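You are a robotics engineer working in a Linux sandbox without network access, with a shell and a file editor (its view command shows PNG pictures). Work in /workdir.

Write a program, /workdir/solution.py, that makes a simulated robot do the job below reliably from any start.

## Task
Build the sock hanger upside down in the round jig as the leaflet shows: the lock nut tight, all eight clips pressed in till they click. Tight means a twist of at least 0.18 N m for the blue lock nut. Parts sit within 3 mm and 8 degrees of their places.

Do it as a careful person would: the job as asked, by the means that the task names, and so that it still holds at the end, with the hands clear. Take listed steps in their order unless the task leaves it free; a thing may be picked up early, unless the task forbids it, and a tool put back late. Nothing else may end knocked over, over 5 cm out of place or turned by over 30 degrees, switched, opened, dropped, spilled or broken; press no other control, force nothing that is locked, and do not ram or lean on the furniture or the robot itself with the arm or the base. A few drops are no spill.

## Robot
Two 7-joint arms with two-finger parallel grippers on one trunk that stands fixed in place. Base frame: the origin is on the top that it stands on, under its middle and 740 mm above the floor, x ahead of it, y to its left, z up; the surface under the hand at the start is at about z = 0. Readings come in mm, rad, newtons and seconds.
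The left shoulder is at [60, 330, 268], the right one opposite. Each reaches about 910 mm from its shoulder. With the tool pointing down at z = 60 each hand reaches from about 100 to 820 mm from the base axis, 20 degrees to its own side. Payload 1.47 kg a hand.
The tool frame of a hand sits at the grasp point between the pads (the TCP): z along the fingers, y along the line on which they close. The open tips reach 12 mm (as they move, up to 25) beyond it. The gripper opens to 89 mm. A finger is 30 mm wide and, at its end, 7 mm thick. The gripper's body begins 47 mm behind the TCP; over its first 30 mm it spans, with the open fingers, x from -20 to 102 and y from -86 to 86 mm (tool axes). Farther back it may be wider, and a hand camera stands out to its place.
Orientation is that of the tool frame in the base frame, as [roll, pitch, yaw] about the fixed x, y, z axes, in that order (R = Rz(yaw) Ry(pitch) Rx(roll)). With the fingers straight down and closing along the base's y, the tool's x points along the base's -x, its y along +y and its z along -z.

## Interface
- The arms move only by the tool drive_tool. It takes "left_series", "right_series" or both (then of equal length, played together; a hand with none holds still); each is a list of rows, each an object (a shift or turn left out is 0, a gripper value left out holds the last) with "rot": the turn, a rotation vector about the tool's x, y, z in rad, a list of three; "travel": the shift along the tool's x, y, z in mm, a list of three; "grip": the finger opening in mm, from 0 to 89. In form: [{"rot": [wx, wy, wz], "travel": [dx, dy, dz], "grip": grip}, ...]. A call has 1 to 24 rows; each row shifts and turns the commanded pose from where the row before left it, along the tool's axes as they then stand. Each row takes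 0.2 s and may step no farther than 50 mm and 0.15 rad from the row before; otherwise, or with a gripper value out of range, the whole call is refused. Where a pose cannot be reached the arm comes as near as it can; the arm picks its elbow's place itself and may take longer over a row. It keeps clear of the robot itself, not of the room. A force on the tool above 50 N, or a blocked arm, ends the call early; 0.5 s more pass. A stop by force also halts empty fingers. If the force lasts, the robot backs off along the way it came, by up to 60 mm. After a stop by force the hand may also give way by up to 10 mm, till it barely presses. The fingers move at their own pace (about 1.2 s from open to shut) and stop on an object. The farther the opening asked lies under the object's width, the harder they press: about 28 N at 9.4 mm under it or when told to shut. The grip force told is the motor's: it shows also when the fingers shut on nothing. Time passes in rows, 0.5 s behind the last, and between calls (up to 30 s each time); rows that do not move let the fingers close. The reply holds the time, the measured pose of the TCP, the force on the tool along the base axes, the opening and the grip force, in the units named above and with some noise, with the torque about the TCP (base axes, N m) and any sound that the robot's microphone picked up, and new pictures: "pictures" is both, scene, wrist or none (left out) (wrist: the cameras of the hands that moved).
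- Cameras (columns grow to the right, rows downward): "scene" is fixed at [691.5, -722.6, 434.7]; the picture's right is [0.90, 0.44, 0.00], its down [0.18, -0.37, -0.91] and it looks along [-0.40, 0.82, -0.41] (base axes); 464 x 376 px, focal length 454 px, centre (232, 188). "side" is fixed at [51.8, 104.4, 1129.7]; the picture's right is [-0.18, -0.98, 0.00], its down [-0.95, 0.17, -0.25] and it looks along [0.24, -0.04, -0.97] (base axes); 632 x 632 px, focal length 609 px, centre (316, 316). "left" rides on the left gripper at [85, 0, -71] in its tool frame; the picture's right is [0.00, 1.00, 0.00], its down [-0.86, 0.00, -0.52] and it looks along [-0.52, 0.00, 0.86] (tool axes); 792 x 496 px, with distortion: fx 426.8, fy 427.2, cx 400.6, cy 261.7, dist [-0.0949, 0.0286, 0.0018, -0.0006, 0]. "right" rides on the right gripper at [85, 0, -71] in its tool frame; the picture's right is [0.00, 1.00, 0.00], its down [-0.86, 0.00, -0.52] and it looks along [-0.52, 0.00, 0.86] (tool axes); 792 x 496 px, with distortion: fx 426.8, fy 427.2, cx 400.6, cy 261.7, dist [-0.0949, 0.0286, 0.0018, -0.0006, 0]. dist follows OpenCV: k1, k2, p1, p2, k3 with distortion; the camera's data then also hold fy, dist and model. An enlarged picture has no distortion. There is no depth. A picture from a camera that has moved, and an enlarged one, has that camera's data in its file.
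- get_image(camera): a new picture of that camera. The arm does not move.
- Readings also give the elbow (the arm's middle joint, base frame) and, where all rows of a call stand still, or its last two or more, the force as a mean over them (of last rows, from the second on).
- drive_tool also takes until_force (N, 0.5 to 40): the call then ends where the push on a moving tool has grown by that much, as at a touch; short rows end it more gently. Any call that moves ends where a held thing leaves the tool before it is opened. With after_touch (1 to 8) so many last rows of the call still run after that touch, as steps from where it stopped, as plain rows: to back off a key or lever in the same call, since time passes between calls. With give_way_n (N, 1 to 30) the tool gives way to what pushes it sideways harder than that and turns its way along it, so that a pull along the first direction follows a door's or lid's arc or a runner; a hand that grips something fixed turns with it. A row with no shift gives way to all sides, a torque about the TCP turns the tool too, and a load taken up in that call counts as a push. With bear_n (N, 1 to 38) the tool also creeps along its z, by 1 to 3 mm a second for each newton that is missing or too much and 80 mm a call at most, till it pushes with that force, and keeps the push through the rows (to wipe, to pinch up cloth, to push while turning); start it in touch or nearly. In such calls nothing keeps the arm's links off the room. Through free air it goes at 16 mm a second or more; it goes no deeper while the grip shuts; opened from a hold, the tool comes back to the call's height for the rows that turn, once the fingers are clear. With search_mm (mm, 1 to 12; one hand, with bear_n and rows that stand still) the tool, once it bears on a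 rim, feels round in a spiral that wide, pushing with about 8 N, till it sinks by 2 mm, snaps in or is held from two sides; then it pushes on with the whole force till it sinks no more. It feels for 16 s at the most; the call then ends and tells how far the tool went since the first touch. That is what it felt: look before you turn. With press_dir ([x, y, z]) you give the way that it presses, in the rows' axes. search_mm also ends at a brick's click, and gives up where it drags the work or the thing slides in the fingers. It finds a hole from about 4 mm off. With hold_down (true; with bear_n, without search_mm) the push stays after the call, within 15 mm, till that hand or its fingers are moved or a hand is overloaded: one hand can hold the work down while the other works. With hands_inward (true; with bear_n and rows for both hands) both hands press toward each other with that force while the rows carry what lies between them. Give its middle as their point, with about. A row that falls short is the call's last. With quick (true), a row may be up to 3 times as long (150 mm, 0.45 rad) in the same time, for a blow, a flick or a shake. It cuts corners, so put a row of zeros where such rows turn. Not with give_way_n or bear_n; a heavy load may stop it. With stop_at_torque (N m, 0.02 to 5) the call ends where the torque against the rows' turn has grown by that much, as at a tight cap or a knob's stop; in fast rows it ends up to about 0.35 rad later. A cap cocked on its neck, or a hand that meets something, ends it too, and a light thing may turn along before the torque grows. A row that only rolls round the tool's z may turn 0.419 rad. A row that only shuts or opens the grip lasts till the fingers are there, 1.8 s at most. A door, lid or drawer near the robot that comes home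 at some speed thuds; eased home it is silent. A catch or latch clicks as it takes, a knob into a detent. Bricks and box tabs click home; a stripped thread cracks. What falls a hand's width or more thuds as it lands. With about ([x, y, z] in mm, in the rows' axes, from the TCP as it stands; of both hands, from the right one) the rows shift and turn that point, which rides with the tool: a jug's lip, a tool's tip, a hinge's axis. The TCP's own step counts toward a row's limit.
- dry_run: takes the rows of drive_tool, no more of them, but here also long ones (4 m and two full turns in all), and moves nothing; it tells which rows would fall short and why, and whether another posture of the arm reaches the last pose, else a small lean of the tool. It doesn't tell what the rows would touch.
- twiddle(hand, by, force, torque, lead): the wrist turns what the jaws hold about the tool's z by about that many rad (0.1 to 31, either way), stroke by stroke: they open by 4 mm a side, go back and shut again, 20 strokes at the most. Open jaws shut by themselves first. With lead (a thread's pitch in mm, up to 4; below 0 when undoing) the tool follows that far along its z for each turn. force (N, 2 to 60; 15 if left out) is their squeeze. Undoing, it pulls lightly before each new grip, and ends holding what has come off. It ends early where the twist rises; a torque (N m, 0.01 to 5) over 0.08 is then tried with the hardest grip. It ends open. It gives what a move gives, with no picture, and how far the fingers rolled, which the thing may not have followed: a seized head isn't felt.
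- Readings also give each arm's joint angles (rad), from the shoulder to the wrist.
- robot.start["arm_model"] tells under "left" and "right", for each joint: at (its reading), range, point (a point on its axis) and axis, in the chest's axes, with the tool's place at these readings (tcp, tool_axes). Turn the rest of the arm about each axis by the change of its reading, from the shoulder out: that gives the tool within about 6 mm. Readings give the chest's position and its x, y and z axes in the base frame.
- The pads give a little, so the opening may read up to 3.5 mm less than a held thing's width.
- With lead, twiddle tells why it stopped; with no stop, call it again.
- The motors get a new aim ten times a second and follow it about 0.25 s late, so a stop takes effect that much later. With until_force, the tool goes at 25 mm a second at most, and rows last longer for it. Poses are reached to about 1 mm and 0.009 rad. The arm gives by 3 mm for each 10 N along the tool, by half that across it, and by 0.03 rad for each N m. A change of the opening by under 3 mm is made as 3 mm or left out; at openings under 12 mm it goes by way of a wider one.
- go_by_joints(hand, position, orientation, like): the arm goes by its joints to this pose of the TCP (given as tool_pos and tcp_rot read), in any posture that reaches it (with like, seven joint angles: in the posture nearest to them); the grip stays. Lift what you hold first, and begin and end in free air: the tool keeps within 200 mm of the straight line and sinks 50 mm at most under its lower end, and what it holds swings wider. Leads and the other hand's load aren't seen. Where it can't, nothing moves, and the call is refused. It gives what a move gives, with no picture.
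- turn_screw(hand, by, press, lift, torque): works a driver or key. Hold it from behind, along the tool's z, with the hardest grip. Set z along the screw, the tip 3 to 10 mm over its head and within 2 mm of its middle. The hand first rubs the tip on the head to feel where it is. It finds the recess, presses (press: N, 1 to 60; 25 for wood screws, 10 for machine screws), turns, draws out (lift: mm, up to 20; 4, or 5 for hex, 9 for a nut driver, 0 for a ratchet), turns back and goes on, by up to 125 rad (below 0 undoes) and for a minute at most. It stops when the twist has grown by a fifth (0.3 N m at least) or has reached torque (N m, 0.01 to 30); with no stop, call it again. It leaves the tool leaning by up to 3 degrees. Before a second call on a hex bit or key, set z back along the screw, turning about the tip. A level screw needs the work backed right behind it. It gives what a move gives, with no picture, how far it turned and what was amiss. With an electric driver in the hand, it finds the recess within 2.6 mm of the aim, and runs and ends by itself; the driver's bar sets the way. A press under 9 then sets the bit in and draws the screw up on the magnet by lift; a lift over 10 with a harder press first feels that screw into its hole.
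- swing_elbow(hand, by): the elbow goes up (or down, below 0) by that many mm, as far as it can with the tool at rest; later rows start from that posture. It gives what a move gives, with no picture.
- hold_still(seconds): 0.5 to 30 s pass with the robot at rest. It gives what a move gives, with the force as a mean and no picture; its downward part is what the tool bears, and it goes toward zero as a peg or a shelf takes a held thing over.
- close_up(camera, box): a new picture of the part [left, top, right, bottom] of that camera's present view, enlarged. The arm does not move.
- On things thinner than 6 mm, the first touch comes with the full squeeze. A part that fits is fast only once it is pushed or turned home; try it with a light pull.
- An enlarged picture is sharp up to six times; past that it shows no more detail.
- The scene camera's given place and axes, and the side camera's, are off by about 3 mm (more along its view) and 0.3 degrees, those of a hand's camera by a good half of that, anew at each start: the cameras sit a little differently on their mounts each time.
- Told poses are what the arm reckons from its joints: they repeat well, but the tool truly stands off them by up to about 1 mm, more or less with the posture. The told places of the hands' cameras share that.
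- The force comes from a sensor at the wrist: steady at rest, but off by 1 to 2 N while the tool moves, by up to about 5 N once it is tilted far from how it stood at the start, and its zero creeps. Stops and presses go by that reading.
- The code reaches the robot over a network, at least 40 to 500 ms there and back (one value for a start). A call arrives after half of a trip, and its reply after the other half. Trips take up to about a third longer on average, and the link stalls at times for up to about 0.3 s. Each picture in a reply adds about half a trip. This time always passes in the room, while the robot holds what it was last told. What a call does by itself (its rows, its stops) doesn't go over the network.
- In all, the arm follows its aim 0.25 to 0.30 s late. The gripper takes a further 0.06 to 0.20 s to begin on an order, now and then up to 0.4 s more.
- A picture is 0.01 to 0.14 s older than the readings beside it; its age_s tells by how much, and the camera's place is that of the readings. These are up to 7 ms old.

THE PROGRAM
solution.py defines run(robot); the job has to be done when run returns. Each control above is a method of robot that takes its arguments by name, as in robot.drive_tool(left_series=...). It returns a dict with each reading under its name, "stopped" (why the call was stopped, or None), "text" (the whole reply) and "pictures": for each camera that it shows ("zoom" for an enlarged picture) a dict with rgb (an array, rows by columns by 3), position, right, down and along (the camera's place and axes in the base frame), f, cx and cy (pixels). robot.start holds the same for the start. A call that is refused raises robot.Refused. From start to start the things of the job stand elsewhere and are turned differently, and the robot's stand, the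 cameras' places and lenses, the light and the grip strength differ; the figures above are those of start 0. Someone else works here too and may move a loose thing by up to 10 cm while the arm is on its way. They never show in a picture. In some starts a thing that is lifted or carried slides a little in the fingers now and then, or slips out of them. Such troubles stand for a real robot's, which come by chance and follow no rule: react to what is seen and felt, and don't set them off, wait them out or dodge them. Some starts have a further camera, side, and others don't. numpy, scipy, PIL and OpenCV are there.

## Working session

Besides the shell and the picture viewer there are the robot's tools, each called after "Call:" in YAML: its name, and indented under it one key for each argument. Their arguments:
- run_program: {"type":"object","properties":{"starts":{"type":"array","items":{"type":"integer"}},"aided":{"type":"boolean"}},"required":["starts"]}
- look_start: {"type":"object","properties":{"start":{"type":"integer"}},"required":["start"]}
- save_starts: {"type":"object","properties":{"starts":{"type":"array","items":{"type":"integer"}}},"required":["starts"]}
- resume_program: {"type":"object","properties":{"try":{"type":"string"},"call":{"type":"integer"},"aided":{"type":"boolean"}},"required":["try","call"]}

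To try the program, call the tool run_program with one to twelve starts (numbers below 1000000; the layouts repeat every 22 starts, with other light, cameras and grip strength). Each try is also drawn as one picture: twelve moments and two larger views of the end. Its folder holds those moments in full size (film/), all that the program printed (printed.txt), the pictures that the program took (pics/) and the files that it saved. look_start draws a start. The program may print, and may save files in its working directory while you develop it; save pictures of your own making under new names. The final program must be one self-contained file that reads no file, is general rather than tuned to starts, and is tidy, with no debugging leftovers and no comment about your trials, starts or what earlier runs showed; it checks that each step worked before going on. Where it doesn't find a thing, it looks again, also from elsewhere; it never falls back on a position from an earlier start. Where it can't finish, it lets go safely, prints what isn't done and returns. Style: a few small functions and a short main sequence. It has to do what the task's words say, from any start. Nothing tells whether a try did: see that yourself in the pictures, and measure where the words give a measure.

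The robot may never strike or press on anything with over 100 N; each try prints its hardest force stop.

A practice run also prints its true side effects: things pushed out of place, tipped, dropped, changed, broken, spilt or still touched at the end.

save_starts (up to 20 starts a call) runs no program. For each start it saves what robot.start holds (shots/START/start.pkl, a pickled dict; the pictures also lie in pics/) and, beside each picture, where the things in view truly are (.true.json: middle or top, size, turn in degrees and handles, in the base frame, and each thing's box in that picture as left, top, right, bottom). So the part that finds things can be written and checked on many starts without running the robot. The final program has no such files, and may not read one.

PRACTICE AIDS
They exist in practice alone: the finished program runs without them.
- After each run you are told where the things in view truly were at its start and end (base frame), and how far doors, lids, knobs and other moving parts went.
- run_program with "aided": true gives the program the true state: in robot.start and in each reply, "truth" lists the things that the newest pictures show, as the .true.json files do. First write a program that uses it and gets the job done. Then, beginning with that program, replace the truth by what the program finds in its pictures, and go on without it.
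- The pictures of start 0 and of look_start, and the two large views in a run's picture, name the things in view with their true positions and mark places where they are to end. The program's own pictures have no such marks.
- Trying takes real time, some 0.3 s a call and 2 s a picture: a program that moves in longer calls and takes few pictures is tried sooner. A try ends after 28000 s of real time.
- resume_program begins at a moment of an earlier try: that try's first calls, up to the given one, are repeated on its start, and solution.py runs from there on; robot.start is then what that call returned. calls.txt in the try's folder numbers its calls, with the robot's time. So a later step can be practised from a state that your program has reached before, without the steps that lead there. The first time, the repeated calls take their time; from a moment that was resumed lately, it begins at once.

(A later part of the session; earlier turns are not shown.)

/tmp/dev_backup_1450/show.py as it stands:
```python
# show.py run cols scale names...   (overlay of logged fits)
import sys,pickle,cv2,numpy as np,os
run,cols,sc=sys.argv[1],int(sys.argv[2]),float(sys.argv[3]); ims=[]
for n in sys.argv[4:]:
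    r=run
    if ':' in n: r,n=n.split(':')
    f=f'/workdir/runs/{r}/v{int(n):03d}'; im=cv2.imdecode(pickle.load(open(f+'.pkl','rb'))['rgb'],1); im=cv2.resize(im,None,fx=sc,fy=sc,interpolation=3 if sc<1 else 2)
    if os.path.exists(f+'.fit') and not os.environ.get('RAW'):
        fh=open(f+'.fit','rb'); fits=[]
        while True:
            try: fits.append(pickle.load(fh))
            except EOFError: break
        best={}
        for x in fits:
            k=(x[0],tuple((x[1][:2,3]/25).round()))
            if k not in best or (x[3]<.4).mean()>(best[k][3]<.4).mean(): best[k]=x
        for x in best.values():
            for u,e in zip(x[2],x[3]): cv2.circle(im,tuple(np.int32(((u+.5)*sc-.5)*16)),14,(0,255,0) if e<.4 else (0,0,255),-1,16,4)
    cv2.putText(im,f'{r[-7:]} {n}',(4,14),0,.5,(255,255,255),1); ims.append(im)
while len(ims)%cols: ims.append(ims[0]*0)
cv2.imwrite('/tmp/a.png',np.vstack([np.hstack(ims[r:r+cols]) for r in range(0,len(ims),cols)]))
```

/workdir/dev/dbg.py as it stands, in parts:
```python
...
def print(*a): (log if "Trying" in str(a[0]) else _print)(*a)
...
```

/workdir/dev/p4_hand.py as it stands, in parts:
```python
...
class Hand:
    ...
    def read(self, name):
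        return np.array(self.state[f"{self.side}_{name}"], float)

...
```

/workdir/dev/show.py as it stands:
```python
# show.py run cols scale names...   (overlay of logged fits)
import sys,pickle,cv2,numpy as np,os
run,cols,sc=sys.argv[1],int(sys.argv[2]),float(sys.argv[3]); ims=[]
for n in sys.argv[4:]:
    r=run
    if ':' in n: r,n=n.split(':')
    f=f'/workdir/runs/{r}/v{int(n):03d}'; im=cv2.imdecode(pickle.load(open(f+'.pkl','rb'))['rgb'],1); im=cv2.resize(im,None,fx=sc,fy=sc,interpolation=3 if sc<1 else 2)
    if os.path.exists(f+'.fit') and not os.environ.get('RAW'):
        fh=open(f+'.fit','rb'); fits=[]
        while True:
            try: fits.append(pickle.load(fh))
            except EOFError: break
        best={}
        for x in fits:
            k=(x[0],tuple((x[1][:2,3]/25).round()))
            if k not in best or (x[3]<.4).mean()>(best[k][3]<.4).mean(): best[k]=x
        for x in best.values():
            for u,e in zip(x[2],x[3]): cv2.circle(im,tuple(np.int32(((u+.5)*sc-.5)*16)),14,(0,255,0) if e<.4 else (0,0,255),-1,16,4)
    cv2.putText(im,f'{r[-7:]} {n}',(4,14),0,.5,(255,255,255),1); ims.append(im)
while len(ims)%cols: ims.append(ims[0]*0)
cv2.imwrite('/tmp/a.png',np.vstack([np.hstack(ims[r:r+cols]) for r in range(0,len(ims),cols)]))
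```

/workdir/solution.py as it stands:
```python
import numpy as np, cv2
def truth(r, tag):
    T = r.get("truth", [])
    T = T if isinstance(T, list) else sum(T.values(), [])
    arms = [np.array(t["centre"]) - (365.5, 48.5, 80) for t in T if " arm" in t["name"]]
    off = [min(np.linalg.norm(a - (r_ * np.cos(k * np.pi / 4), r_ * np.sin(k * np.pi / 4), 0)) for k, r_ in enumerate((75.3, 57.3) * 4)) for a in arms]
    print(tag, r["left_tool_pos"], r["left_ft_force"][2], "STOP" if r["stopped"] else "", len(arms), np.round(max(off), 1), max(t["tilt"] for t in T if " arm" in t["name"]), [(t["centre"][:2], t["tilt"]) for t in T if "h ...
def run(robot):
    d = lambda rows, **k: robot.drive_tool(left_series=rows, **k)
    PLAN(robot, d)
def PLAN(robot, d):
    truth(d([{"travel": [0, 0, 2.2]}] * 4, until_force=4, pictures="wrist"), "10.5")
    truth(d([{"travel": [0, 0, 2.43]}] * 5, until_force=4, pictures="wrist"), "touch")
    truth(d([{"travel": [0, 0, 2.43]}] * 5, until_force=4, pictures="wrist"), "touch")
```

Call:
resume_program:
  try: "054_start68"
  call: 314
  aided: true

```text
start 68: the program ran to its end; ended at 549 s after 3 calls; force stops 0; side effects: sh lock is still touched; picture: runs/058_start68/film.png
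truly, at the start (base frame, mm): white hanger hook middle [440.0, -180.0, 50.0], turned -126.0 degrees; grey pinned hub middle [431.0, -286.0, 9.0], turned -91.0 degrees; long teal arm middle [205.0, 314.0, 8.0], turned -129.0 degrees; short orange arm middle [164.0, 453.0, 8.0], turned -95.0 degrees; long teal arm middle [188.0, 161.0, 8.0], turned -63.0 degrees; short orange arm middle [293.0, 470.0, 8.0], turned -86.0 degrees; long teal arm middle [291.0, 294.0, 8.0], turned -97.0 degrees; short orange arm middle [447.0, 444.0, 8.0], turned -95.0 degrees; long teal arm middle [377.0, 239.0, 8.0], turned -85.0 degrees; short orange arm middle [494.0, 386.0, 8.0], turned -106.0 degrees; yellow swivel clip middle [262.0, -173.0, 31.0], turned -95.0 degrees; yellow swivel clip middle [257.0, -219.0, 31.0], turned -95.0 degrees; yellow swivel clip middle [253.0, -265.0, 31.0], turned -95.0 degrees; yellow swivel clip middle [249.0, -310.0, 31.0], turned -95.0 degrees; yellow swivel clip middle [311.0, -178.0, 31.0], turned -95.0 degrees; yellow swivel clip middle [307.0, -223.0, 31.0], turned -95.0 degrees
truly, at the end (base frame, mm): grey pinned hub middle [366.0, 48.0, 71.0], turned 90.0 degrees; long teal arm middle [366.0, 123.0, 80.0], turned 91.0 degrees; short orange arm middle [325.0, 9.0, 80.0], turned -137.0 degrees; long teal arm middle [366.0, -27.0, 80.0], turned -91.0 degrees; short orange arm middle [406.0, 90.0, 80.0], turned 47.0 degrees; long teal arm middle [285.0, 56.0, 81.0], turned -177.0 degrees; short orange arm middle [326.0, 89.0, 80.0], turned 135.0 degrees; long teal arm middle [441.0, 49.0, 80.0], turned 1.0 degrees; short orange arm middle [407.0, 8.0, 80.0], turned -44.0 degrees; yellow swivel clip middle [262.0, -173.0, 31.0], turned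 -95.0 degrees; yellow swivel clip middle [257.0, -219.0, 31.0], turned -95.0 degrees; yellow swivel clip middle [253.0, -265.0, 31.0], turned -95.0 degrees; yellow swivel clip middle [249.0, -310.0, 31.0], turned -95.0 degrees; yellow swivel clip middle [311.0, -178.0, 31.0], turned -95.0 degrees; yellow swivel clip middle [307.0, -223.0, 31.0], turned -95.0 degrees; yellow swivel clip middle [303.0, -269.0, 31.0], turned -95.0 degrees
10.5 [365.5, 49.6, 121.1] -0.9  8 9.3 76 [([366.0, 48.0], 0)]
touch [365.1, 49.6, 119.7] 0.7 STOP 8 9.2 77 [([366.0, 48.0], 0)]
touch [365.0, 49.6, 119.7] 0.5 STOP 8 9.2 77 [([366.0, 48.0], 0)]
```

```bash
cd /workdir; cat > dev/pop2.py <<'E'
import numpy as np, cv2
from scipy.spatial.transform import Rotation
out = open("log.txt", "w")
def state(r):
    T = r.get("truth", [])
    T = T if isinstance(T, list) else sum(T.values(), [])
    arms = [np.array(t["centre"]) - (365.5, 48.5, 80) for t in T if " arm" in t["name"]]
    off = [min(np.linalg.norm(a - (r_ * np.cos(k * np.pi / 4), r_ * np.sin(k * np.pi / 4), 0)) for k, r_ in enumerate((75.3, 57.3) * 4)) for a in arms]
    return len(arms), np.round(sorted(off)[-3:], 1), max(t["tilt"] for t in T if " arm" in t["name"]), [(t["centre"][:2], t["tilt"]) for t in T if "hub" in t["name"]]
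def run(robot):
    rng = np.random.default_rng(SEED)
    r = robot.drive_tool(left_series=[{}], pictures="wrist")
    R = Rotation.from_euler("xyz", r["left_tcp_rot"]).as_matrix()
    cmd = np.array(r["left_tool_pos"])
    def go(p, step, **k):
        nonlocal cmd, r
        d = np.array(p) - cmd; n = max(int(np.ceil(np.linalg.norm(d) / step)), 1)
        r = robot.drive_tool(left_series=[{"travel": (R.T @ d / n).tolist()}] * n, **k)
        cmd = np.array(r["left_tool_pos"]) if r["stopped"] else np.array(p, float)
        return r
    for step, force, count in MODES:
        for k in range(count):
            a, m = rng.uniform(0, 7), rng.uniform(0.3, 1.5)
            xy = np.array((365.9 + m * np.cos(a), 49.7 + m * np.sin(a)))
            top = 126 if step < 1 else 130
            go((*cmd[:2], top), 2); go((*xy, top), 1); at = r["left_tool_pos"]
            go((*xy, 121.3), step, until_force=force, pictures="wrist")
            print(step, at, r["left_tool_pos"], r["left_ft_force"], "STOP" if r["stopped"] else "    ", *state(r), file=out, flush=True)
SEED, MODES = 1, [(0.35, 1.5, 45), (2.2, 4, 25)]
E
cp dev/pop2.py solution.py
```

```text
(no output)
```

Call:
resume_program:
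  try: "054_start68"
  call: 314
  aided: true

```text
start 68: the program ran to its end; ended at 861 s after 211 calls; force stops 0; side effects: sh lock is still touched; picture: runs/059_start68/film.png
truly, at the start (base frame, mm): white hanger hook middle [440.0, -180.0, 50.0], turned -126.0 degrees; grey pinned hub middle [431.0, -286.0, 9.0], turned -91.0 degrees; long teal arm middle [205.0, 314.0, 8.0], turned -129.0 degrees; short orange arm middle [164.0, 453.0, 8.0], turned -95.0 degrees; long teal arm middle [188.0, 161.0, 8.0], turned -63.0 degrees; short orange arm middle [293.0, 470.0, 8.0], turned -86.0 degrees; long teal arm middle [291.0, 294.0, 8.0], turned -97.0 degrees; short orange arm middle [447.0, 444.0, 8.0], turned -95.0 degrees; long teal arm middle [377.0, 239.0, 8.0], turned -85.0 degrees; short orange arm middle [494.0, 386.0, 8.0], turned -106.0 degrees; yellow swivel clip middle [262.0, -173.0, 31.0], turned -95.0 degrees; yellow swivel clip middle [257.0, -219.0, 31.0], turned -95.0 degrees; yellow swivel clip middle [253.0, -265.0, 31.0], turned -95.0 degrees; yellow swivel clip middle [249.0, -310.0, 31.0], turned -95.0 degrees; yellow swivel clip middle [311.0, -178.0, 31.0], turned -95.0 degrees; yellow swivel clip middle [307.0, -223.0, 31.0], turned -95.0 degrees
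truly, at the end (base frame, mm): grey pinned hub middle [367.0, 48.0, 72.0], turned 89.0 degrees; long teal arm middle [366.0, 124.0, 80.0], turned 91.0 degrees; short orange arm middle [325.0, 8.0, 81.0], turned -138.0 degrees; long teal arm middle [366.0, -28.0, 81.0], turned -91.0 degrees; short orange arm middle [406.0, 90.0, 80.0], turned 48.0 degrees; long teal arm middle [291.0, 49.0, 80.0], turned 179.0 degrees; short orange arm middle [326.0, 89.0, 80.0], turned 135.0 degrees; long teal arm middle [442.0, 49.0, 80.0], turned 1.0 degrees; short orange arm middle [407.0, 7.0, 80.0], turned -45.0 degrees; yellow swivel clip middle [262.0, -173.0, 31.0], turned -95.0 degrees; yellow swivel clip middle [257.0, -219.0, 31.0], turned -95.0 degrees; yellow swivel clip middle [253.0, -265.0, 31.0], turned -95.0 degrees; yellow swivel clip middle [249.0, -310.0, 31.0], turned -95.0 degrees; yellow swivel clip middle [311.0, -178.0, 31.0], turned -95.0 degrees; yellow swivel clip middle [307.0, -223.0, 31.0], turned -95.0 degrees; yellow swivel clip middle [303.0, -269.0, 31.0], turned -95.0 degrees
```

```bash
cd /workdir; cat runs/059_start68/log.txt | tr -d ',' 
```

```text
0.35 [365.0 48.6 126.0] [365.0 48.9 122.4] [0.2 0.3 -0.5]      8 [1. 1. 1.] 0 [([365.0 48.0] 0)]
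0.35 [366.7 50.7 126.6] [366.4 50.4 125.1] [0.0 0.2 -0.2] STOP 8 [1. 1. 1.] 0 [([366.0 48.0] 0)]
0.35 [365.2 50.4 125.9] [365.4 50.4 124.1] [0.0 0.2 -0.3] STOP 8 [1. 1. 1.] 0 [([366.0 48.0] 0)]
0.35 [366.7 50.0 126.1] [366.9 49.7 124.9] [-0.1 0.4 -0.2] STOP 8 [1. 1. 1.] 0 [([366.0 48.0] 0)]
0.35 [365.7 49.9 125.7] [365.7 49.8 124.0] [0.1 0.3 -0.8] STOP 8 [1. 1. 1.] 0 [([366.0 48.0] 0)]
0.35 [366.6 48.3 126.0] [366.4 48.5 124.7] [-0.3 0.7 -0.3] STOP 8 [1. 1. 1.] 0 [([366.0 48.0] 0)]
0.35 [365.4 51.5 126.7] [365.3 50.7 124.7] [0.0 0.1 0.0] STOP 8 [1. 1. 1.] 0 [([366.0 48.0] 0)]
0.35 [365.4 50.9 125.5] [365.4 50.6 124.1] [-0.1 0.1 -0.1] STOP 8 [1. 1. 1.] 0 [([366.0 49.0] 0)]
0.35 [366.5 50.2 126.2] [366.7 50.2 124.9] [-0.4 0.4 -0.4] STOP 8 [1. 1. 1.] 0 [([366.0 49.0] 0)]
0.35 [365.6 50.3 125.8] [365.6 50.0 123.7] [-0.1 0.4 -0.4] STOP 8 [1. 1. 1.] 0 [([366.0 49.0] 0)]
0.35 [366.7 50.1 126.2] [366.8 49.9 124.8] [-0.2 0.3 -0.2] STOP 8 [1. 1. 1.] 0 [([366.0 49.0] 0)]
0.35 [364.4 49.4 126.6] [364.1 48.3 124.4] [0.4 0.4 -0.1] STOP 8 [1. 1. 1.] 0 [([366.0 49.0] 0)]
0.35 [367.2 50.8 126.3] [367.0 50.7 125.3] [-0.2 0.2 -0.1] STOP 8 [1. 1. 1.] 0 [([366.0 49.0] 0)]
0.35 [365.1 49.3 126.2] [365.0 49.2 122.5] [0.2 0.4 -0.4]      8 [1. 1. 1.] 0 [([366.0 49.0] 0)]
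0.35 [366.7 51.6 127.0] [366.7 51.3 125.3] [-0.5 0.4 0.0] STOP 8 [1. 1. 1.] 0 [([366.0 49.0] 0)]
0.35 [365.8 49.3 126.1] [365.8 49.7 124.7] [0.0 0.2 -0.3] STOP 8 [1. 1. 1.] 0 [([366.0 49.0] 0)]
0.35 [365.1 48.6 125.7] [364.8 47.5 121.1] [-0.1 0.2 -0.2]      8 [3.9 6.2 7.3] 49 [([366.0 47.0] 0)]
0.35 [364.6 48.3 126.1] [364.7 48.1 122.3] [0.0 0.4 -0.3]      8 [1.3 1.4 6.7] 33 [([366.0 47.0] 0)]
0.35 [366.6 50.1 126.8] [366.1 49.8 125.3] [-0.4 0.1 -0.1] STOP 8 [1.3 1.4 5.1] 31 [([366.0 47.0] 0)]
0.35 [366.2 49.6 126.0] [365.3 49.9 125.1] [-0.3 0.1 -0.1] STOP 8 [1.3 1.4 5.4] 31 [([366.0 47.0] 0)]
0.35 [366.0 48.6 126.1] [366.0 48.6 124.3] [-0.5 0.0 0.0] STOP 8 [1.3 1.4 5.1] 29 [([366.0 47.0] 0)]
0.35 [365.8 48.4 126.0] [365.8 48.5 123.8] [-0.5 0.1 -0.5] STOP 8 [1.3 1.4 4.4] 24 [([366.0 47.0] 0)]
0.35 [367.1 49.6 126.1] [367.0 49.2 125.4] [0.0 0.1 -0.1] STOP 8 [1.3 1.4 4.4] 24 [([366.0 47.0] 0)]
0.35 [364.8 50.1 126.3] [364.9 49.5 124.4] [-0.4 0.1 0.0] STOP 8 [1.3 1.4 4.4] 24 [([366.0 48.0] 0)]
0.35 [366.6 51.2 126.3] [366.7 50.9 126.3] [-0.4 0.4 0.3] STOP 8 [1.3 1.4 4.4] 24 [([366.0 48.0] 0)]
0.35 [365.6 48.6 126.1] [365.6 48.8 123.7] [-0.1 0.1 -0.3] STOP 8 [1.3 1.4 4.4] 24 [([366.0 48.0] 0)]
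0.35 [366.6 50.8 126.2] [366.4 50.2 125.5] [-0.4 0.1 0.0] STOP 8 [1.3 1.4 4.4] 23 [([366.0 48.0] 0)]
0.35 [366.4 50.2 126.3] [366.5 50.1 125.2] [-0.2 0.0 -0.1] STOP 8 [1.3 1.4 4.4] 23 [([366.0 48.0] 0)]
0.35 [366.5 50.1 126.4] [366.4 50.1 125.3] [-0.3 0.1 0.1] STOP 8 [1.3 1.4 4.4] 23 [([366.0 48.0] 0)]
0.35 [367.0 48.6 126.2] [366.9 48.8 125.1] [-0.4 0.1 0.3] STOP 8 [1.3 1.4 4.4] 23 [([366.0 48.0] 0)]
0.35 [366.4 50.1 126.0] [365.5 50.1 124.6] [0.0 0.0 0.2] STOP 8 [1.3 1.4 4.4] 23 [([366.0 48.0] 0)]
0.35 [366.2 48.7 126.2] [366.1 48.7 124.3] [-0.3 0.3 -0.1] STOP 8 [1.3 1.4 4.4] 23 [([366.0 48.0] 0)]
0.35 [366.5 49.7 126.3] [366.3 49.6 124.5] [-0.2 0.2 -0.1] STOP 8 [1.3 1.4 4.4] 23 [([366.0 48.0] 0)]
0.35 [366.0 50.9 126.8] [366.0 50.4 125.0] [0.1 0.2 0.0] STOP 8 [1.  1.3 4.4] 22 [([366.0 48.0] 0)]
0.35 [366.7 48.9 125.6] [366.7 48.9 124.9] [-0.3 0.4 -0.1] STOP 8 [1.  1.3 4.4] 22 [([366.0 48.0] 0)]
0.35 [366.4 50.9 126.6] [366.5 50.9 125.2] [-0.1 0.4 -0.2] STOP 8 [1.  1.3 4.4] 22 [([366.0 48.0] 0)]
0.35 [367.0 49.0 126.1] [367.0 49.2 125.4] [0.0 0.3 0.0] STOP 8 [1.  1.3 4.4] 22 [([366.0 48.0] 0)]
0.35 [366.1 49.6 126.0] [366.0 49.6 124.3] [0.0 0.3 0.1] STOP 8 [1.  1.3 4.4] 22 [([366.0 48.0] 0)]
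0.35 [365.6 48.4 126.0] [365.5 48.6 124.2] [0.1 0.6 -0.3] STOP 8 [1.  1.3 4.4] 22 [([366.0 48.0] 0)]
0.35 [367.5 49.0 125.8] [367.2 48.8 125.3] [-0.2 0.4 0.1] STOP 8 [1.  1.3 4.4] 22 [([366.0 48.0] 0)]
0.35 [366.3 49.0 126.2] [366.1 48.7 124.4] [-0.1 0.4 0.1] STOP 8 [1.  1.3 4.4] 22 [([366.0 48.0] 0)]
0.35 [365.9 49.1 126.4] [365.8 49.3 121.5] [0.0 0.4 -0.2]      8 [1.  1.3 1.4] 0 [([366.0 48.0] 0)]
0.35 [365.6 49.3 126.6] [366.0 50.1 124.7] [-0.2 0.3 -0.1] STOP 8 [1.  1.3 1.4] 0 [([366.0 48.0] 0)]
0.35 [366.0 50.0 125.5] [365.9 48.9 121.8] [0.0 0.4 -0.1]      8 [1.  1.3 1.4] 0 [([366.0 48.0] 0)]
0.35 [365.0 50.6 126.4] [364.9 50.5 124.0] [-0.2 0.3 -0.5] STOP 8 [1.  1.  1.4] 0 [([365.0 49.0] 0)]
2.2 [365.9 48.7 130.2] [366.0 48.7 124.6] [-0.3 0.6 -0.3] STOP 8 [1.  1.  1.4] 0 [([366.0 49.0] 0)]
2.2 [366.5 49.6 130.2] [365.5 49.8 121.8] [-0.4 0.4 -0.3]      8 [1.  1.  1.4] 0 [([366.0 49.0] 0)]
2.2 [366.2 50.1 129.9] [365.8 50.1 121.1] [-0.3 0.3 -0.4]      8 [1.  1.3 1.7] 0 [([366.0 49.0] 1)]
2.2 [367.1 49.9 129.3] [366.8 49.6 125.0] [-0.3 0.4 0.5] STOP 8 [1.3 1.4 1.7] 0 [([366.0 48.0] 0)]
2.2 [365.2 50.7 130.2] [365.1 51.0 121.3] [0.0 0.5 -0.5]      8 [2.  2.2 8.7] 2 [([366.0 49.0] 0)]
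2.2 [365.7 49.6 129.6] [366.0 49.7 124.8] [-0.7 0.9 -0.3] STOP 8 [1.9 2.  8.7] 1 [([366.0 49.0] 0)]
2.2 [366.5 49.4 130.1] [367.0 49.2 125.6] [-0.7 0.9 0.1] STOP 8 [1.9 2.  8.7] 1 [([366.0 49.0] 0)]
2.2 [367.0 49.1 129.6] [366.4 49.2 125.1] [-0.4 0.8 0.4] STOP 8 [1.9 2.  8.7] 1 [([366.0 49.0] 0)]
2.2 [365.5 49.5 129.4] [365.4 49.6 120.7] [0.0 0.6 -0.1]      8 [1.  1.3 8.1] 2 [([366.0 48.0] 0)]
2.2 [366.0 50.5 128.9] [366.0 50.3 120.7] [-0.2 0.4 -0.4]      8 [1.  1.4 1.9] 0 [([366.0 49.0] 1)]
2.2 [366.6 50.2 129.2] [365.2 50.4 119.9] [-1.2 0.4 -1.5]      8 [1.7 1.9 2.2] 0 [([366.0 49.0] 1)]
2.2 [365.3 51.1 128.6] [365.3 51.0 119.9] [-1.4 1.2 1.1]      8 [2.  2.  2.3] 0 [([366.0 50.0] 1)]
2.2 [365.4 49.4 128.1] [365.6 49.2 119.9] [-3.0 0.8 -0.2]      8 [1.3 1.3 1.4] 1 [([366.0 48.0] 1)]
2.2 [365.4 50.3 128.2] [365.2 50.4 119.7] [-0.2 0.4 -0.1]      8 [1.7 1.9 2. ] 0 [([366.0 49.0] 1)]
2.2 [365.5 49.1 127.3] [365.5 48.8 119.7] [-1.9 1.2 1.2]      8 [1.3 1.3 1.4] 0 [([366.0 48.0] 1)]
2.2 [365.4 49.0 127.4] [365.0 48.7 119.8] [-0.3 0.6 0.0] STOP 8 [1.3 1.3 1.4] 0 [([366.0 48.0] 1)]
2.2 [365.7 49.3 129.0] [365.6 49.8 121.3] [-2.8 0.7 -0.3]      8 [1.4 1.4 2. ] 2 [([367.0 49.0] 1)]
2.2 [365.5 49.7 129.4] [365.0 50.2 120.2] [-0.5 0.5 -1.1]      8 [1.7 1.9 2. ] 1 [([366.0 49.0] 1)]
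2.2 [365.7 50.4 129.3] [365.9 50.3 120.2] [-3.1 0.6 -0.2]      8 [1.7 1.9 2. ] 1 [([367.0 49.0] 1)]
2.2 [365.6 50.3 128.8] [365.2 50.4 120.1] [-0.8 0.6 -0.9]      8 [1.7 1.9 2. ] 1 [([366.0 49.0] 1)]
2.2 [365.2 50.5 128.7] [365.2 51.0 120.0] [0.1 0.5 -1.0]      8 [1.9 2.  2. ] 0 [([366.0 50.0] 1)]
2.2 [365.9 50.8 127.9] [365.9 50.7 119.8] [-2.9 0.6 0.4]      8 [2.  2.2 2.3] 0 [([367.0 50.0] 1)]
2.2 [365.9 49.7 127.4] [365.9 49.1 119.7] [-4.0 0.2 0.2]      8 [1.3 1.3 1.4] 1 [([367.0 48.0] 1)]
2.2 [365.4 48.9 127.5] [365.1 48.4 119.8] [-0.4 0.4 -0.1] STOP 8 [1.3 1.3 1.4] 0 [([366.0 47.0] 1)]
2.2 [365.7 49.0 129.9] [365.9 48.7 121.1] [-2.6 0.7 -0.5]      8 [1.3 1.4 1.6] 2 [([367.0 48.0] 1)]
```

```bash
cd /workdir; python3 - <<'E'
s=open('dev/pop2.py').read()
s=s[:s.index("    for step, force, count in MODES:")]+'''    d = lambda rows, **k: robot.drive_tool(left_series=rows, **k)
    home, Z0 = np.array((365.0, 48.9)), 111.0
    for k in range(COUNT):
        a, m = rng.uniform(0, 7), rng.uniform(0.5, 2.0)
        xy = home + (m * np.cos(a), m * np.sin(a))
        go((*xy, Z0 + 18), 2); go((*xy, Z0 + H), 0.5, until_force=1.5); at, st = np.array(r["left_tool_pos"]), r["stopped"]
        r = d([{"grip": 35.0}]); r = d([{"grip": 40.0}], pictures="wrist"); s1 = state(r)
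        cv2.imwrite("c%02d.jpg" % k, r["pictures"]["left"]["rgb"][200:, 250:550, ::-1])
        go((*home, Z0 + 16.5), 1); go((*home, Z0 + 3), 0.7, until_force=2); z = r["left_tool_pos"][2] - Z0 + 2
        go((*home, Z0 + z), 1); r = d([{"grip": 0}])
        r = d([{"rot": [0, 0, -0.3], "travel": [0, 0, -0.08]}] * 4); r = d([{"travel": [0, 0, -1.0]}] * 9, until_force=5); lifted = r["stopped"]
        r = d([{"rot": [0, 0, 0.3]}] * 4, pictures="wrist"); cmd = np.array(r["left_tool_pos"])
        print(k, (at - (*home, Z0)).round(1), "STOP" if st else "    ", *s1, "rest %.1f" % z, "HELD" if lifted else "", r["left_gripper_width"], *state(r)[1:3], file=out, flush=True)
SEED, COUNT, H = 1, 24, 14.5
'''
open('dev/pop3.py','w').write(s)
E
cp dev/pop3.py solution.py
```

```text
(no output)
```

Call:
resume_program:
  try: "054_start68"
  call: 314
  aided: true

```text
start 68: the program ran to its end; ended at 1021 s after 265 calls; force stops 0; side effects: sh lock is still touched; picture: runs/060_start68/film.png
truly, at the start (base frame, mm): white hanger hook middle [440.0, -180.0, 50.0], turned -126.0 degrees; grey pinned hub middle [431.0, -286.0, 9.0], turned -91.0 degrees; long teal arm middle [205.0, 314.0, 8.0], turned -129.0 degrees; short orange arm middle [164.0, 453.0, 8.0], turned -95.0 degrees; long teal arm middle [188.0, 161.0, 8.0], turned -63.0 degrees; short orange arm middle [293.0, 470.0, 8.0], turned -86.0 degrees; long teal arm middle [291.0, 294.0, 8.0], turned -97.0 degrees; short orange arm middle [447.0, 444.0, 8.0], turned -95.0 degrees; long teal arm middle [377.0, 239.0, 8.0], turned -85.0 degrees; short orange arm middle [494.0, 386.0, 8.0], turned -106.0 degrees; yellow swivel clip middle [262.0, -173.0, 31.0], turned -95.0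 degrees; yellow swivel clip middle [257.0, -219.0, 31.0], turned -95.0 degrees; yellow swivel clip middle [253.0, -265.0, 31.0], turned -95.0 degrees; yellow swivel clip middle [249.0, -310.0, 31.0], turned -95.0 degrees; yellow swivel clip middle [311.0, -178.0, 31.0], turned -95.0 degrees; yellow swivel clip middle [307.0, -223.0, 31.0], turned -95.0 degrees
truly, at the end (base frame, mm): grey pinned hub middle [366.0, 48.0, 71.0], turned 88.0 degrees; long teal arm middle [332.0, 148.0, 63.0], turned 103.0 degrees; short orange arm middle [324.0, 9.0, 80.0], turned -137.0 degrees; long teal arm middle [365.0, -27.0, 80.0], turned -90.0 degrees; short orange arm middle [412.0, 97.0, 80.0], turned 43.0 degrees; long teal arm middle [291.0, 50.0, 80.0], turned 179.0 degrees; short orange arm middle [319.0, 82.0, 74.0], turned 151.0 degrees; long teal arm middle [442.0, 49.0, 80.0], turned 1.0 degrees; short orange arm middle [407.0, 8.0, 80.0], turned -44.0 degrees; yellow swivel clip middle [262.0, -173.0, 31.0], turned -95.0 degrees; yellow swivel clip middle [257.0, -219.0, 31.0], turned -95.0 degrees; yellow swivel clip middle [253.0, -265.0, 31.0], turned -95.0 degrees; yellow swivel clip middle [249.0, -310.0, 31.0], turned -95.0 degrees; yellow swivel clip middle [311.0, -178.0, 31.0], turned -95.0 degrees; yellow swivel clip middle [307.0, -223.0, 31.0], turned -95.0 degrees; yellow swivel clip middle [303.0, -269.0, 31.0], turned -95.0 degrees
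```

```bash
cd /workdir; cat runs/060_start68/log.txt | tr -d ',' 
```

```text
0 [-1.7 -0.7 14.2]      8 [0.9 1.  1. ] 0 [([365.0 48.0] 0)] rest 7.8  28.8 [0.9 1.  1. ] 0
1 [ 0.4  1.9 14.3]      8 [1.  1.  1.4] 0 [([365.0 48.0] 0)] rest 7.7  28.8 [1.7 1.7 2. ] 0
2 [-0.8  0.7 14.8]      8 [1.7 1.7 2. ] 0 [([365.0 48.0] 0)] rest 7.4  28.8 [1.4 1.4 1.5] 0
3 [ 0.7 -0.6 15.2]      8 [1.4 1.4 1.5] 0 [([365.0 48.0] 0)] rest 7.5 HELD 28.4 [1.4 1.5 1.5] 0
4 [ 0.2 -0.3 15.4] STOP 8 [1.3 1.7 1.7] 0 [([365.0 48.0] 0)] rest 7.3  28.4 [1.3 1.4 1.5] 0
5 [ 0.7 -1.3 14. ] STOP 8 [ 2.   2.2 44.7] 90 [([365.0 50.0] 0)] rest 7.6  28.4 [ 1.7  2.  44.7] 90
6 [-1.6  1.7 14.6]      8 [ 1.4  1.7 44.7] 90 [([365.0 49.0] 0)] rest 7.5  28.8 [ 1.4  1.7 44.7] 90
7 [-0.4  1.1 14.5]      8 [ 1.4  1.7 44.7] 90 [([365.0 49.0] 0)] rest 7.6  28.8 [ 1.4  1.7 44.7] 90
8 [ 0.8  1.8 14.5]      8 [ 1.4  1.7 44.7] 90 [([365.0 48.0] 0)] rest 7.2  28.8 [ 1.4  1.7 44.7] 90
9 [ 0.   0.9 15.1]      8 [ 1.4  1.7 44.7] 90 [([365.0 48.0] 0)] rest 7.7  28.8 [ 1.4  1.5 44.7] 90
10 [ 0.9 -1.2 14.4]      8 [ 1.   1.4 44.7] 90 [([365.0 48.0] 0)] rest 7.3  28.8 [ 1.4  1.5 44.7] 90
11 [-2.1 -0.4 14.8]      8 [ 1.4  1.5 44.7] 90 [([365.0 48.0] 0)] rest 7.6 HELD 28.8 [ 1.3  1.4 44.7] 90
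12 [ 0.8  0.9 16.8] STOP 8 [ 1.4  1.5 44.7] 90 [([366.0 49.0] 0)] rest 7.4  28.8 [ 1.5  2.2 44.7] 90
13 [-0.7 -0.6 14.7]      8 [ 1.4  1.5 44.7] 90 [([365.0 49.0] 0)] rest 7.4  28.4 [ 1.4  1.5 44.7] 90
14 [ 0.1  1.4 14.9]      8 [ 1.4  1.5 44.7] 90 [([365.0 49.0] 0)] rest 7.5  28.8 [ 1.7  2.2 44.7] 90
15 [-1.  -0.4 14.6]      8 [ 1.7  2.2 44.7] 90 [([365.0 48.0] 0)] rest 7.4  28.8 [ 1.7  2.2 44.7] 90
16 [-1.  -2.4 13.9]      8 [ 1.7  2.2 44.7] 90 [([365.0 49.0] 0)] rest 7.6 HELD 28.8 [ 1.4  1.7 44.7] 90
17 [-0.6 -2.5 14.8]      8 [ 2.2 12.2 44.7] 90 [([365.0 48.0] 0)] rest 7.3  28.8 [ 1.5 12.2 44.7] 90
18 [ 0.9  0.8 15.1]      8 [ 1.5 12.2 44.7] 90 [([366.0 48.0] 0)] rest 7.5 HELD 28.4 [ 5.1 11.  44.7] 90
19 [-0.5 -0.7 13.6]      8 [ 6.5 12.2 44.7] 90 [([365.0 48.0] 0)] rest 7.6  28.8 [ 6.5 12.8 44.7] 90
20 [-0.9 -2.  14. ]      8 [ 6.5 12.8 44.7] 90 [([365.0 48.0] 0)] rest 7.6  28.8 [ 7.8 12.8 44.7] 90
21 [-0.7 -0.5 14.8]      8 [ 7.8 12.8 44.7] 90 [([365.0 48.0] 0)] rest 7.6  28.8 [ 7.8 12.8 44.7] 90
22 [ 1.   0.  13.7]      8 [ 7.8 12.8 44.7] 90 [([365.0 47.0] 0)] rest 7.4  28.8 [ 9.4 12.8 44.7] 90
23 [-2.1 -0.2 13.9]      8 [ 9.4 12.8 44.7] 90 [([365.0 48.0] 0)] rest 7.5 HELD 28.4 [10.  11.  44.7] 90
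```

```bash
cd /workdir; cat dev/off.py; RAW=1 python3 dev/show.py 054_start67 2 0.9 85 86 87 88; sed -n '664,690p' runs/054_start67/log.txt | cut -c1-200
```

```text
# offline bench from a snapshot:  exec(open('dev/off.py').read()); b=bench('047_start13', 70); found(b,'047_start13',19)
import pickle,glob,os,sys,time
os.chdir('/tmp')
for f in sorted(glob.glob('/workdir/dev/p[1-7]_*.py'))+['/workdir/dev/dbg.py']: exec(open(f).read())
print=_print
class R:
    Refused=KeyError; start=pickle.load(open('/workdir/shots/4/start.pkl','rb'))
Hand.reaches=lambda *a:True; Hand.grip=lambda *a:None; Hand.straighten=lambda *a:False
def bench(run,call):
    global SNAP
    f=max(x for x in glob.glob('/workdir/runs/%s/snap*.txt'%run) if int(x[-8:-4])<=call); SNAP=eval(open(f).read()); return Bench(R)
def found(b,run,view):
    names,shape,centre,known,r=pickle.load(open('/workdir/runs/%s/v%03d.search'%(run,view),'rb'))
    p=Part(next(k for k in KINDS if k.shape is _shapes[shape]),r[0],True); b.loose.append(p); return p
def why(hand,tool,opening,cloud):
    twist, wrist = hand.twist(tool), hand.wrist(tool)
    unfolded = min(np.hypot(norm(wrist[:2]) - 76, wrist[2] - 268) - 141, norm(wrist[:2]) - 170)
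    return 'lean %2.0f hd %4.0f tw %4.1f unf %4.0f low %5.1f gap %4.1f'%(np.degrees(lean_of(tool)),np.degrees(heading_of(tool)),twist,unfolded,apply(tool,gripper_corners(opening))[:,2].min(),gap_round(tool,opening,cloud))
plan orange arm [325.  88.  66.] 1 None cpu 0.26
plan orange arm [325.  88.  66.] 0 lean 24 -> table cpu 2.98
  . l 1726.9 drive 8 {'until_force': 4} [303.8 102.   85.2] F [-0.3  0.4  1.5] T [-0.06  0.06 -0.05] w 52.0 J3 0.5 
  . l 1729.0 drive 1 {} [303.  106.9  86.2] F [-4.4 15.1 13.7] T [-0.22  0.26 -0.04] w 40.4 J3 0.5 
  . l 1730.5 drive 4 {'until_force': 12} [302.7 107.9  86.4] F [-0.9  3.5  3.9] T [ 0.05  0.02 -0.66] w 38.8 J3 0.5 stopped in row 3 (left hand): TOUCH
  . l 1732.2 drive 2 {'until_force': 12} [302.3 108.3  86.5] F [0.5 2.1 2.2] T [ 0.05 -0.05 -0.73] w 38.0 J3 0.5 stopped in row 2 (left hand): TOUCH
  . l 1733.6 drive 4 {'until_force': 12} [301.6 108.5  86.9] F [-2.1  3.6  4.8] T [ 0.12  0.14 -0.62] w 36.9 J3 0.4 stopped in row 2 (left hand): TOUCH
  . l 1735.0 drive 2 {'until_force': 12} [301.2 108.8  86.9] F [ 5.6 -4.5  1.5] T [ 0.17  0.   -0.78] w 36.0 J3 0.4 
  . l 1736.4 drive 4 {'until_force': 12} [300.7 108.7  87. ] F [-1.4  0.5  2.2] T [ 0.1   0.08 -0.33] w 36.0 J3 0.4 stopped in row 2 (left hand): TOUCH
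  . l 1737.9 drive 3 {'until_force': 12} [300.6 108.8  87. ] F [ 8.1 -6.   1.4] T [ 0.18  0.05 -0.25] w 36.0 J3 0.4 
  . l 1739.2 drive 4 {'until_force': 12} [300.1 109.   87.5] F [-4.1  1.4  4.9] T [0.18 0.2  0.09] w 36.0 J3 0.4 stopped in row 2 (left hand): TOUCH
  . l 1740.5 drive 2 {'until_force': 12} [300.1 109.   87.5] F [ 5.6 -6.8 -4.2] T [ 0.14  0.11 -0.19] w 35.6 J3 0.4 
  . l 1742.4 drive 2 {} [300.  109.1  87.9] F [-1.3 -1.2  2.9] T [0.56 0.32 0.2 ] w 35.6 J3 0.4 stops so far: 1, the hardest at 61 N stopped in row 2 (left hand): the force on the tool passed its limi
TROUBLE the left hand was stopped: stopped in row 2 (left hand): the force on the tool passed its limit at 61 N (the readings are from after the stop); the commanded pose is now the measured one
  . l 1744.3 drive 1 {} [300.2 109.   88. ] F [-0.2  0.5  1.8] T [-0.02  0.05 -0.02] w 88.4 J3 0.4 stops so far: 1, the hardest at 61 N
  . l 1746.7 drive 7 {} [299.8 109.2 272.5] F [-0.3  0.2  1.6] T [-0.02  0.07 -0.03] w 88.4 J3 0.1 stops so far: 1, the hardest at 61 N
  . l 1752.5 drive 24 {} [340.6 426.2 278.8] F [-0.5  0.1  1.5] T [-0.01 -0.07 -0.02] w 88.4 J3 -0.1 stops so far: 1, the hardest at 61 N
  . l 1753.8 drive 2 {} [328.3 449.9 279.5] F [-0.3  0.2  1.6] T [-0.03 -0.04 -0.02] w 88.4 J3 -0.1 stops so far: 1, the hardest at 61 N
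  . r 1754.9 drive 1 {} [ 329.3 -450.2  280.3] F [ 0.9 -0.9 -0.6] T [ 0.16  0.1  -0.02] w 72.8 J3 -0.6 stops so far: 1, the hardest at 61 N
cpu 404.25
```

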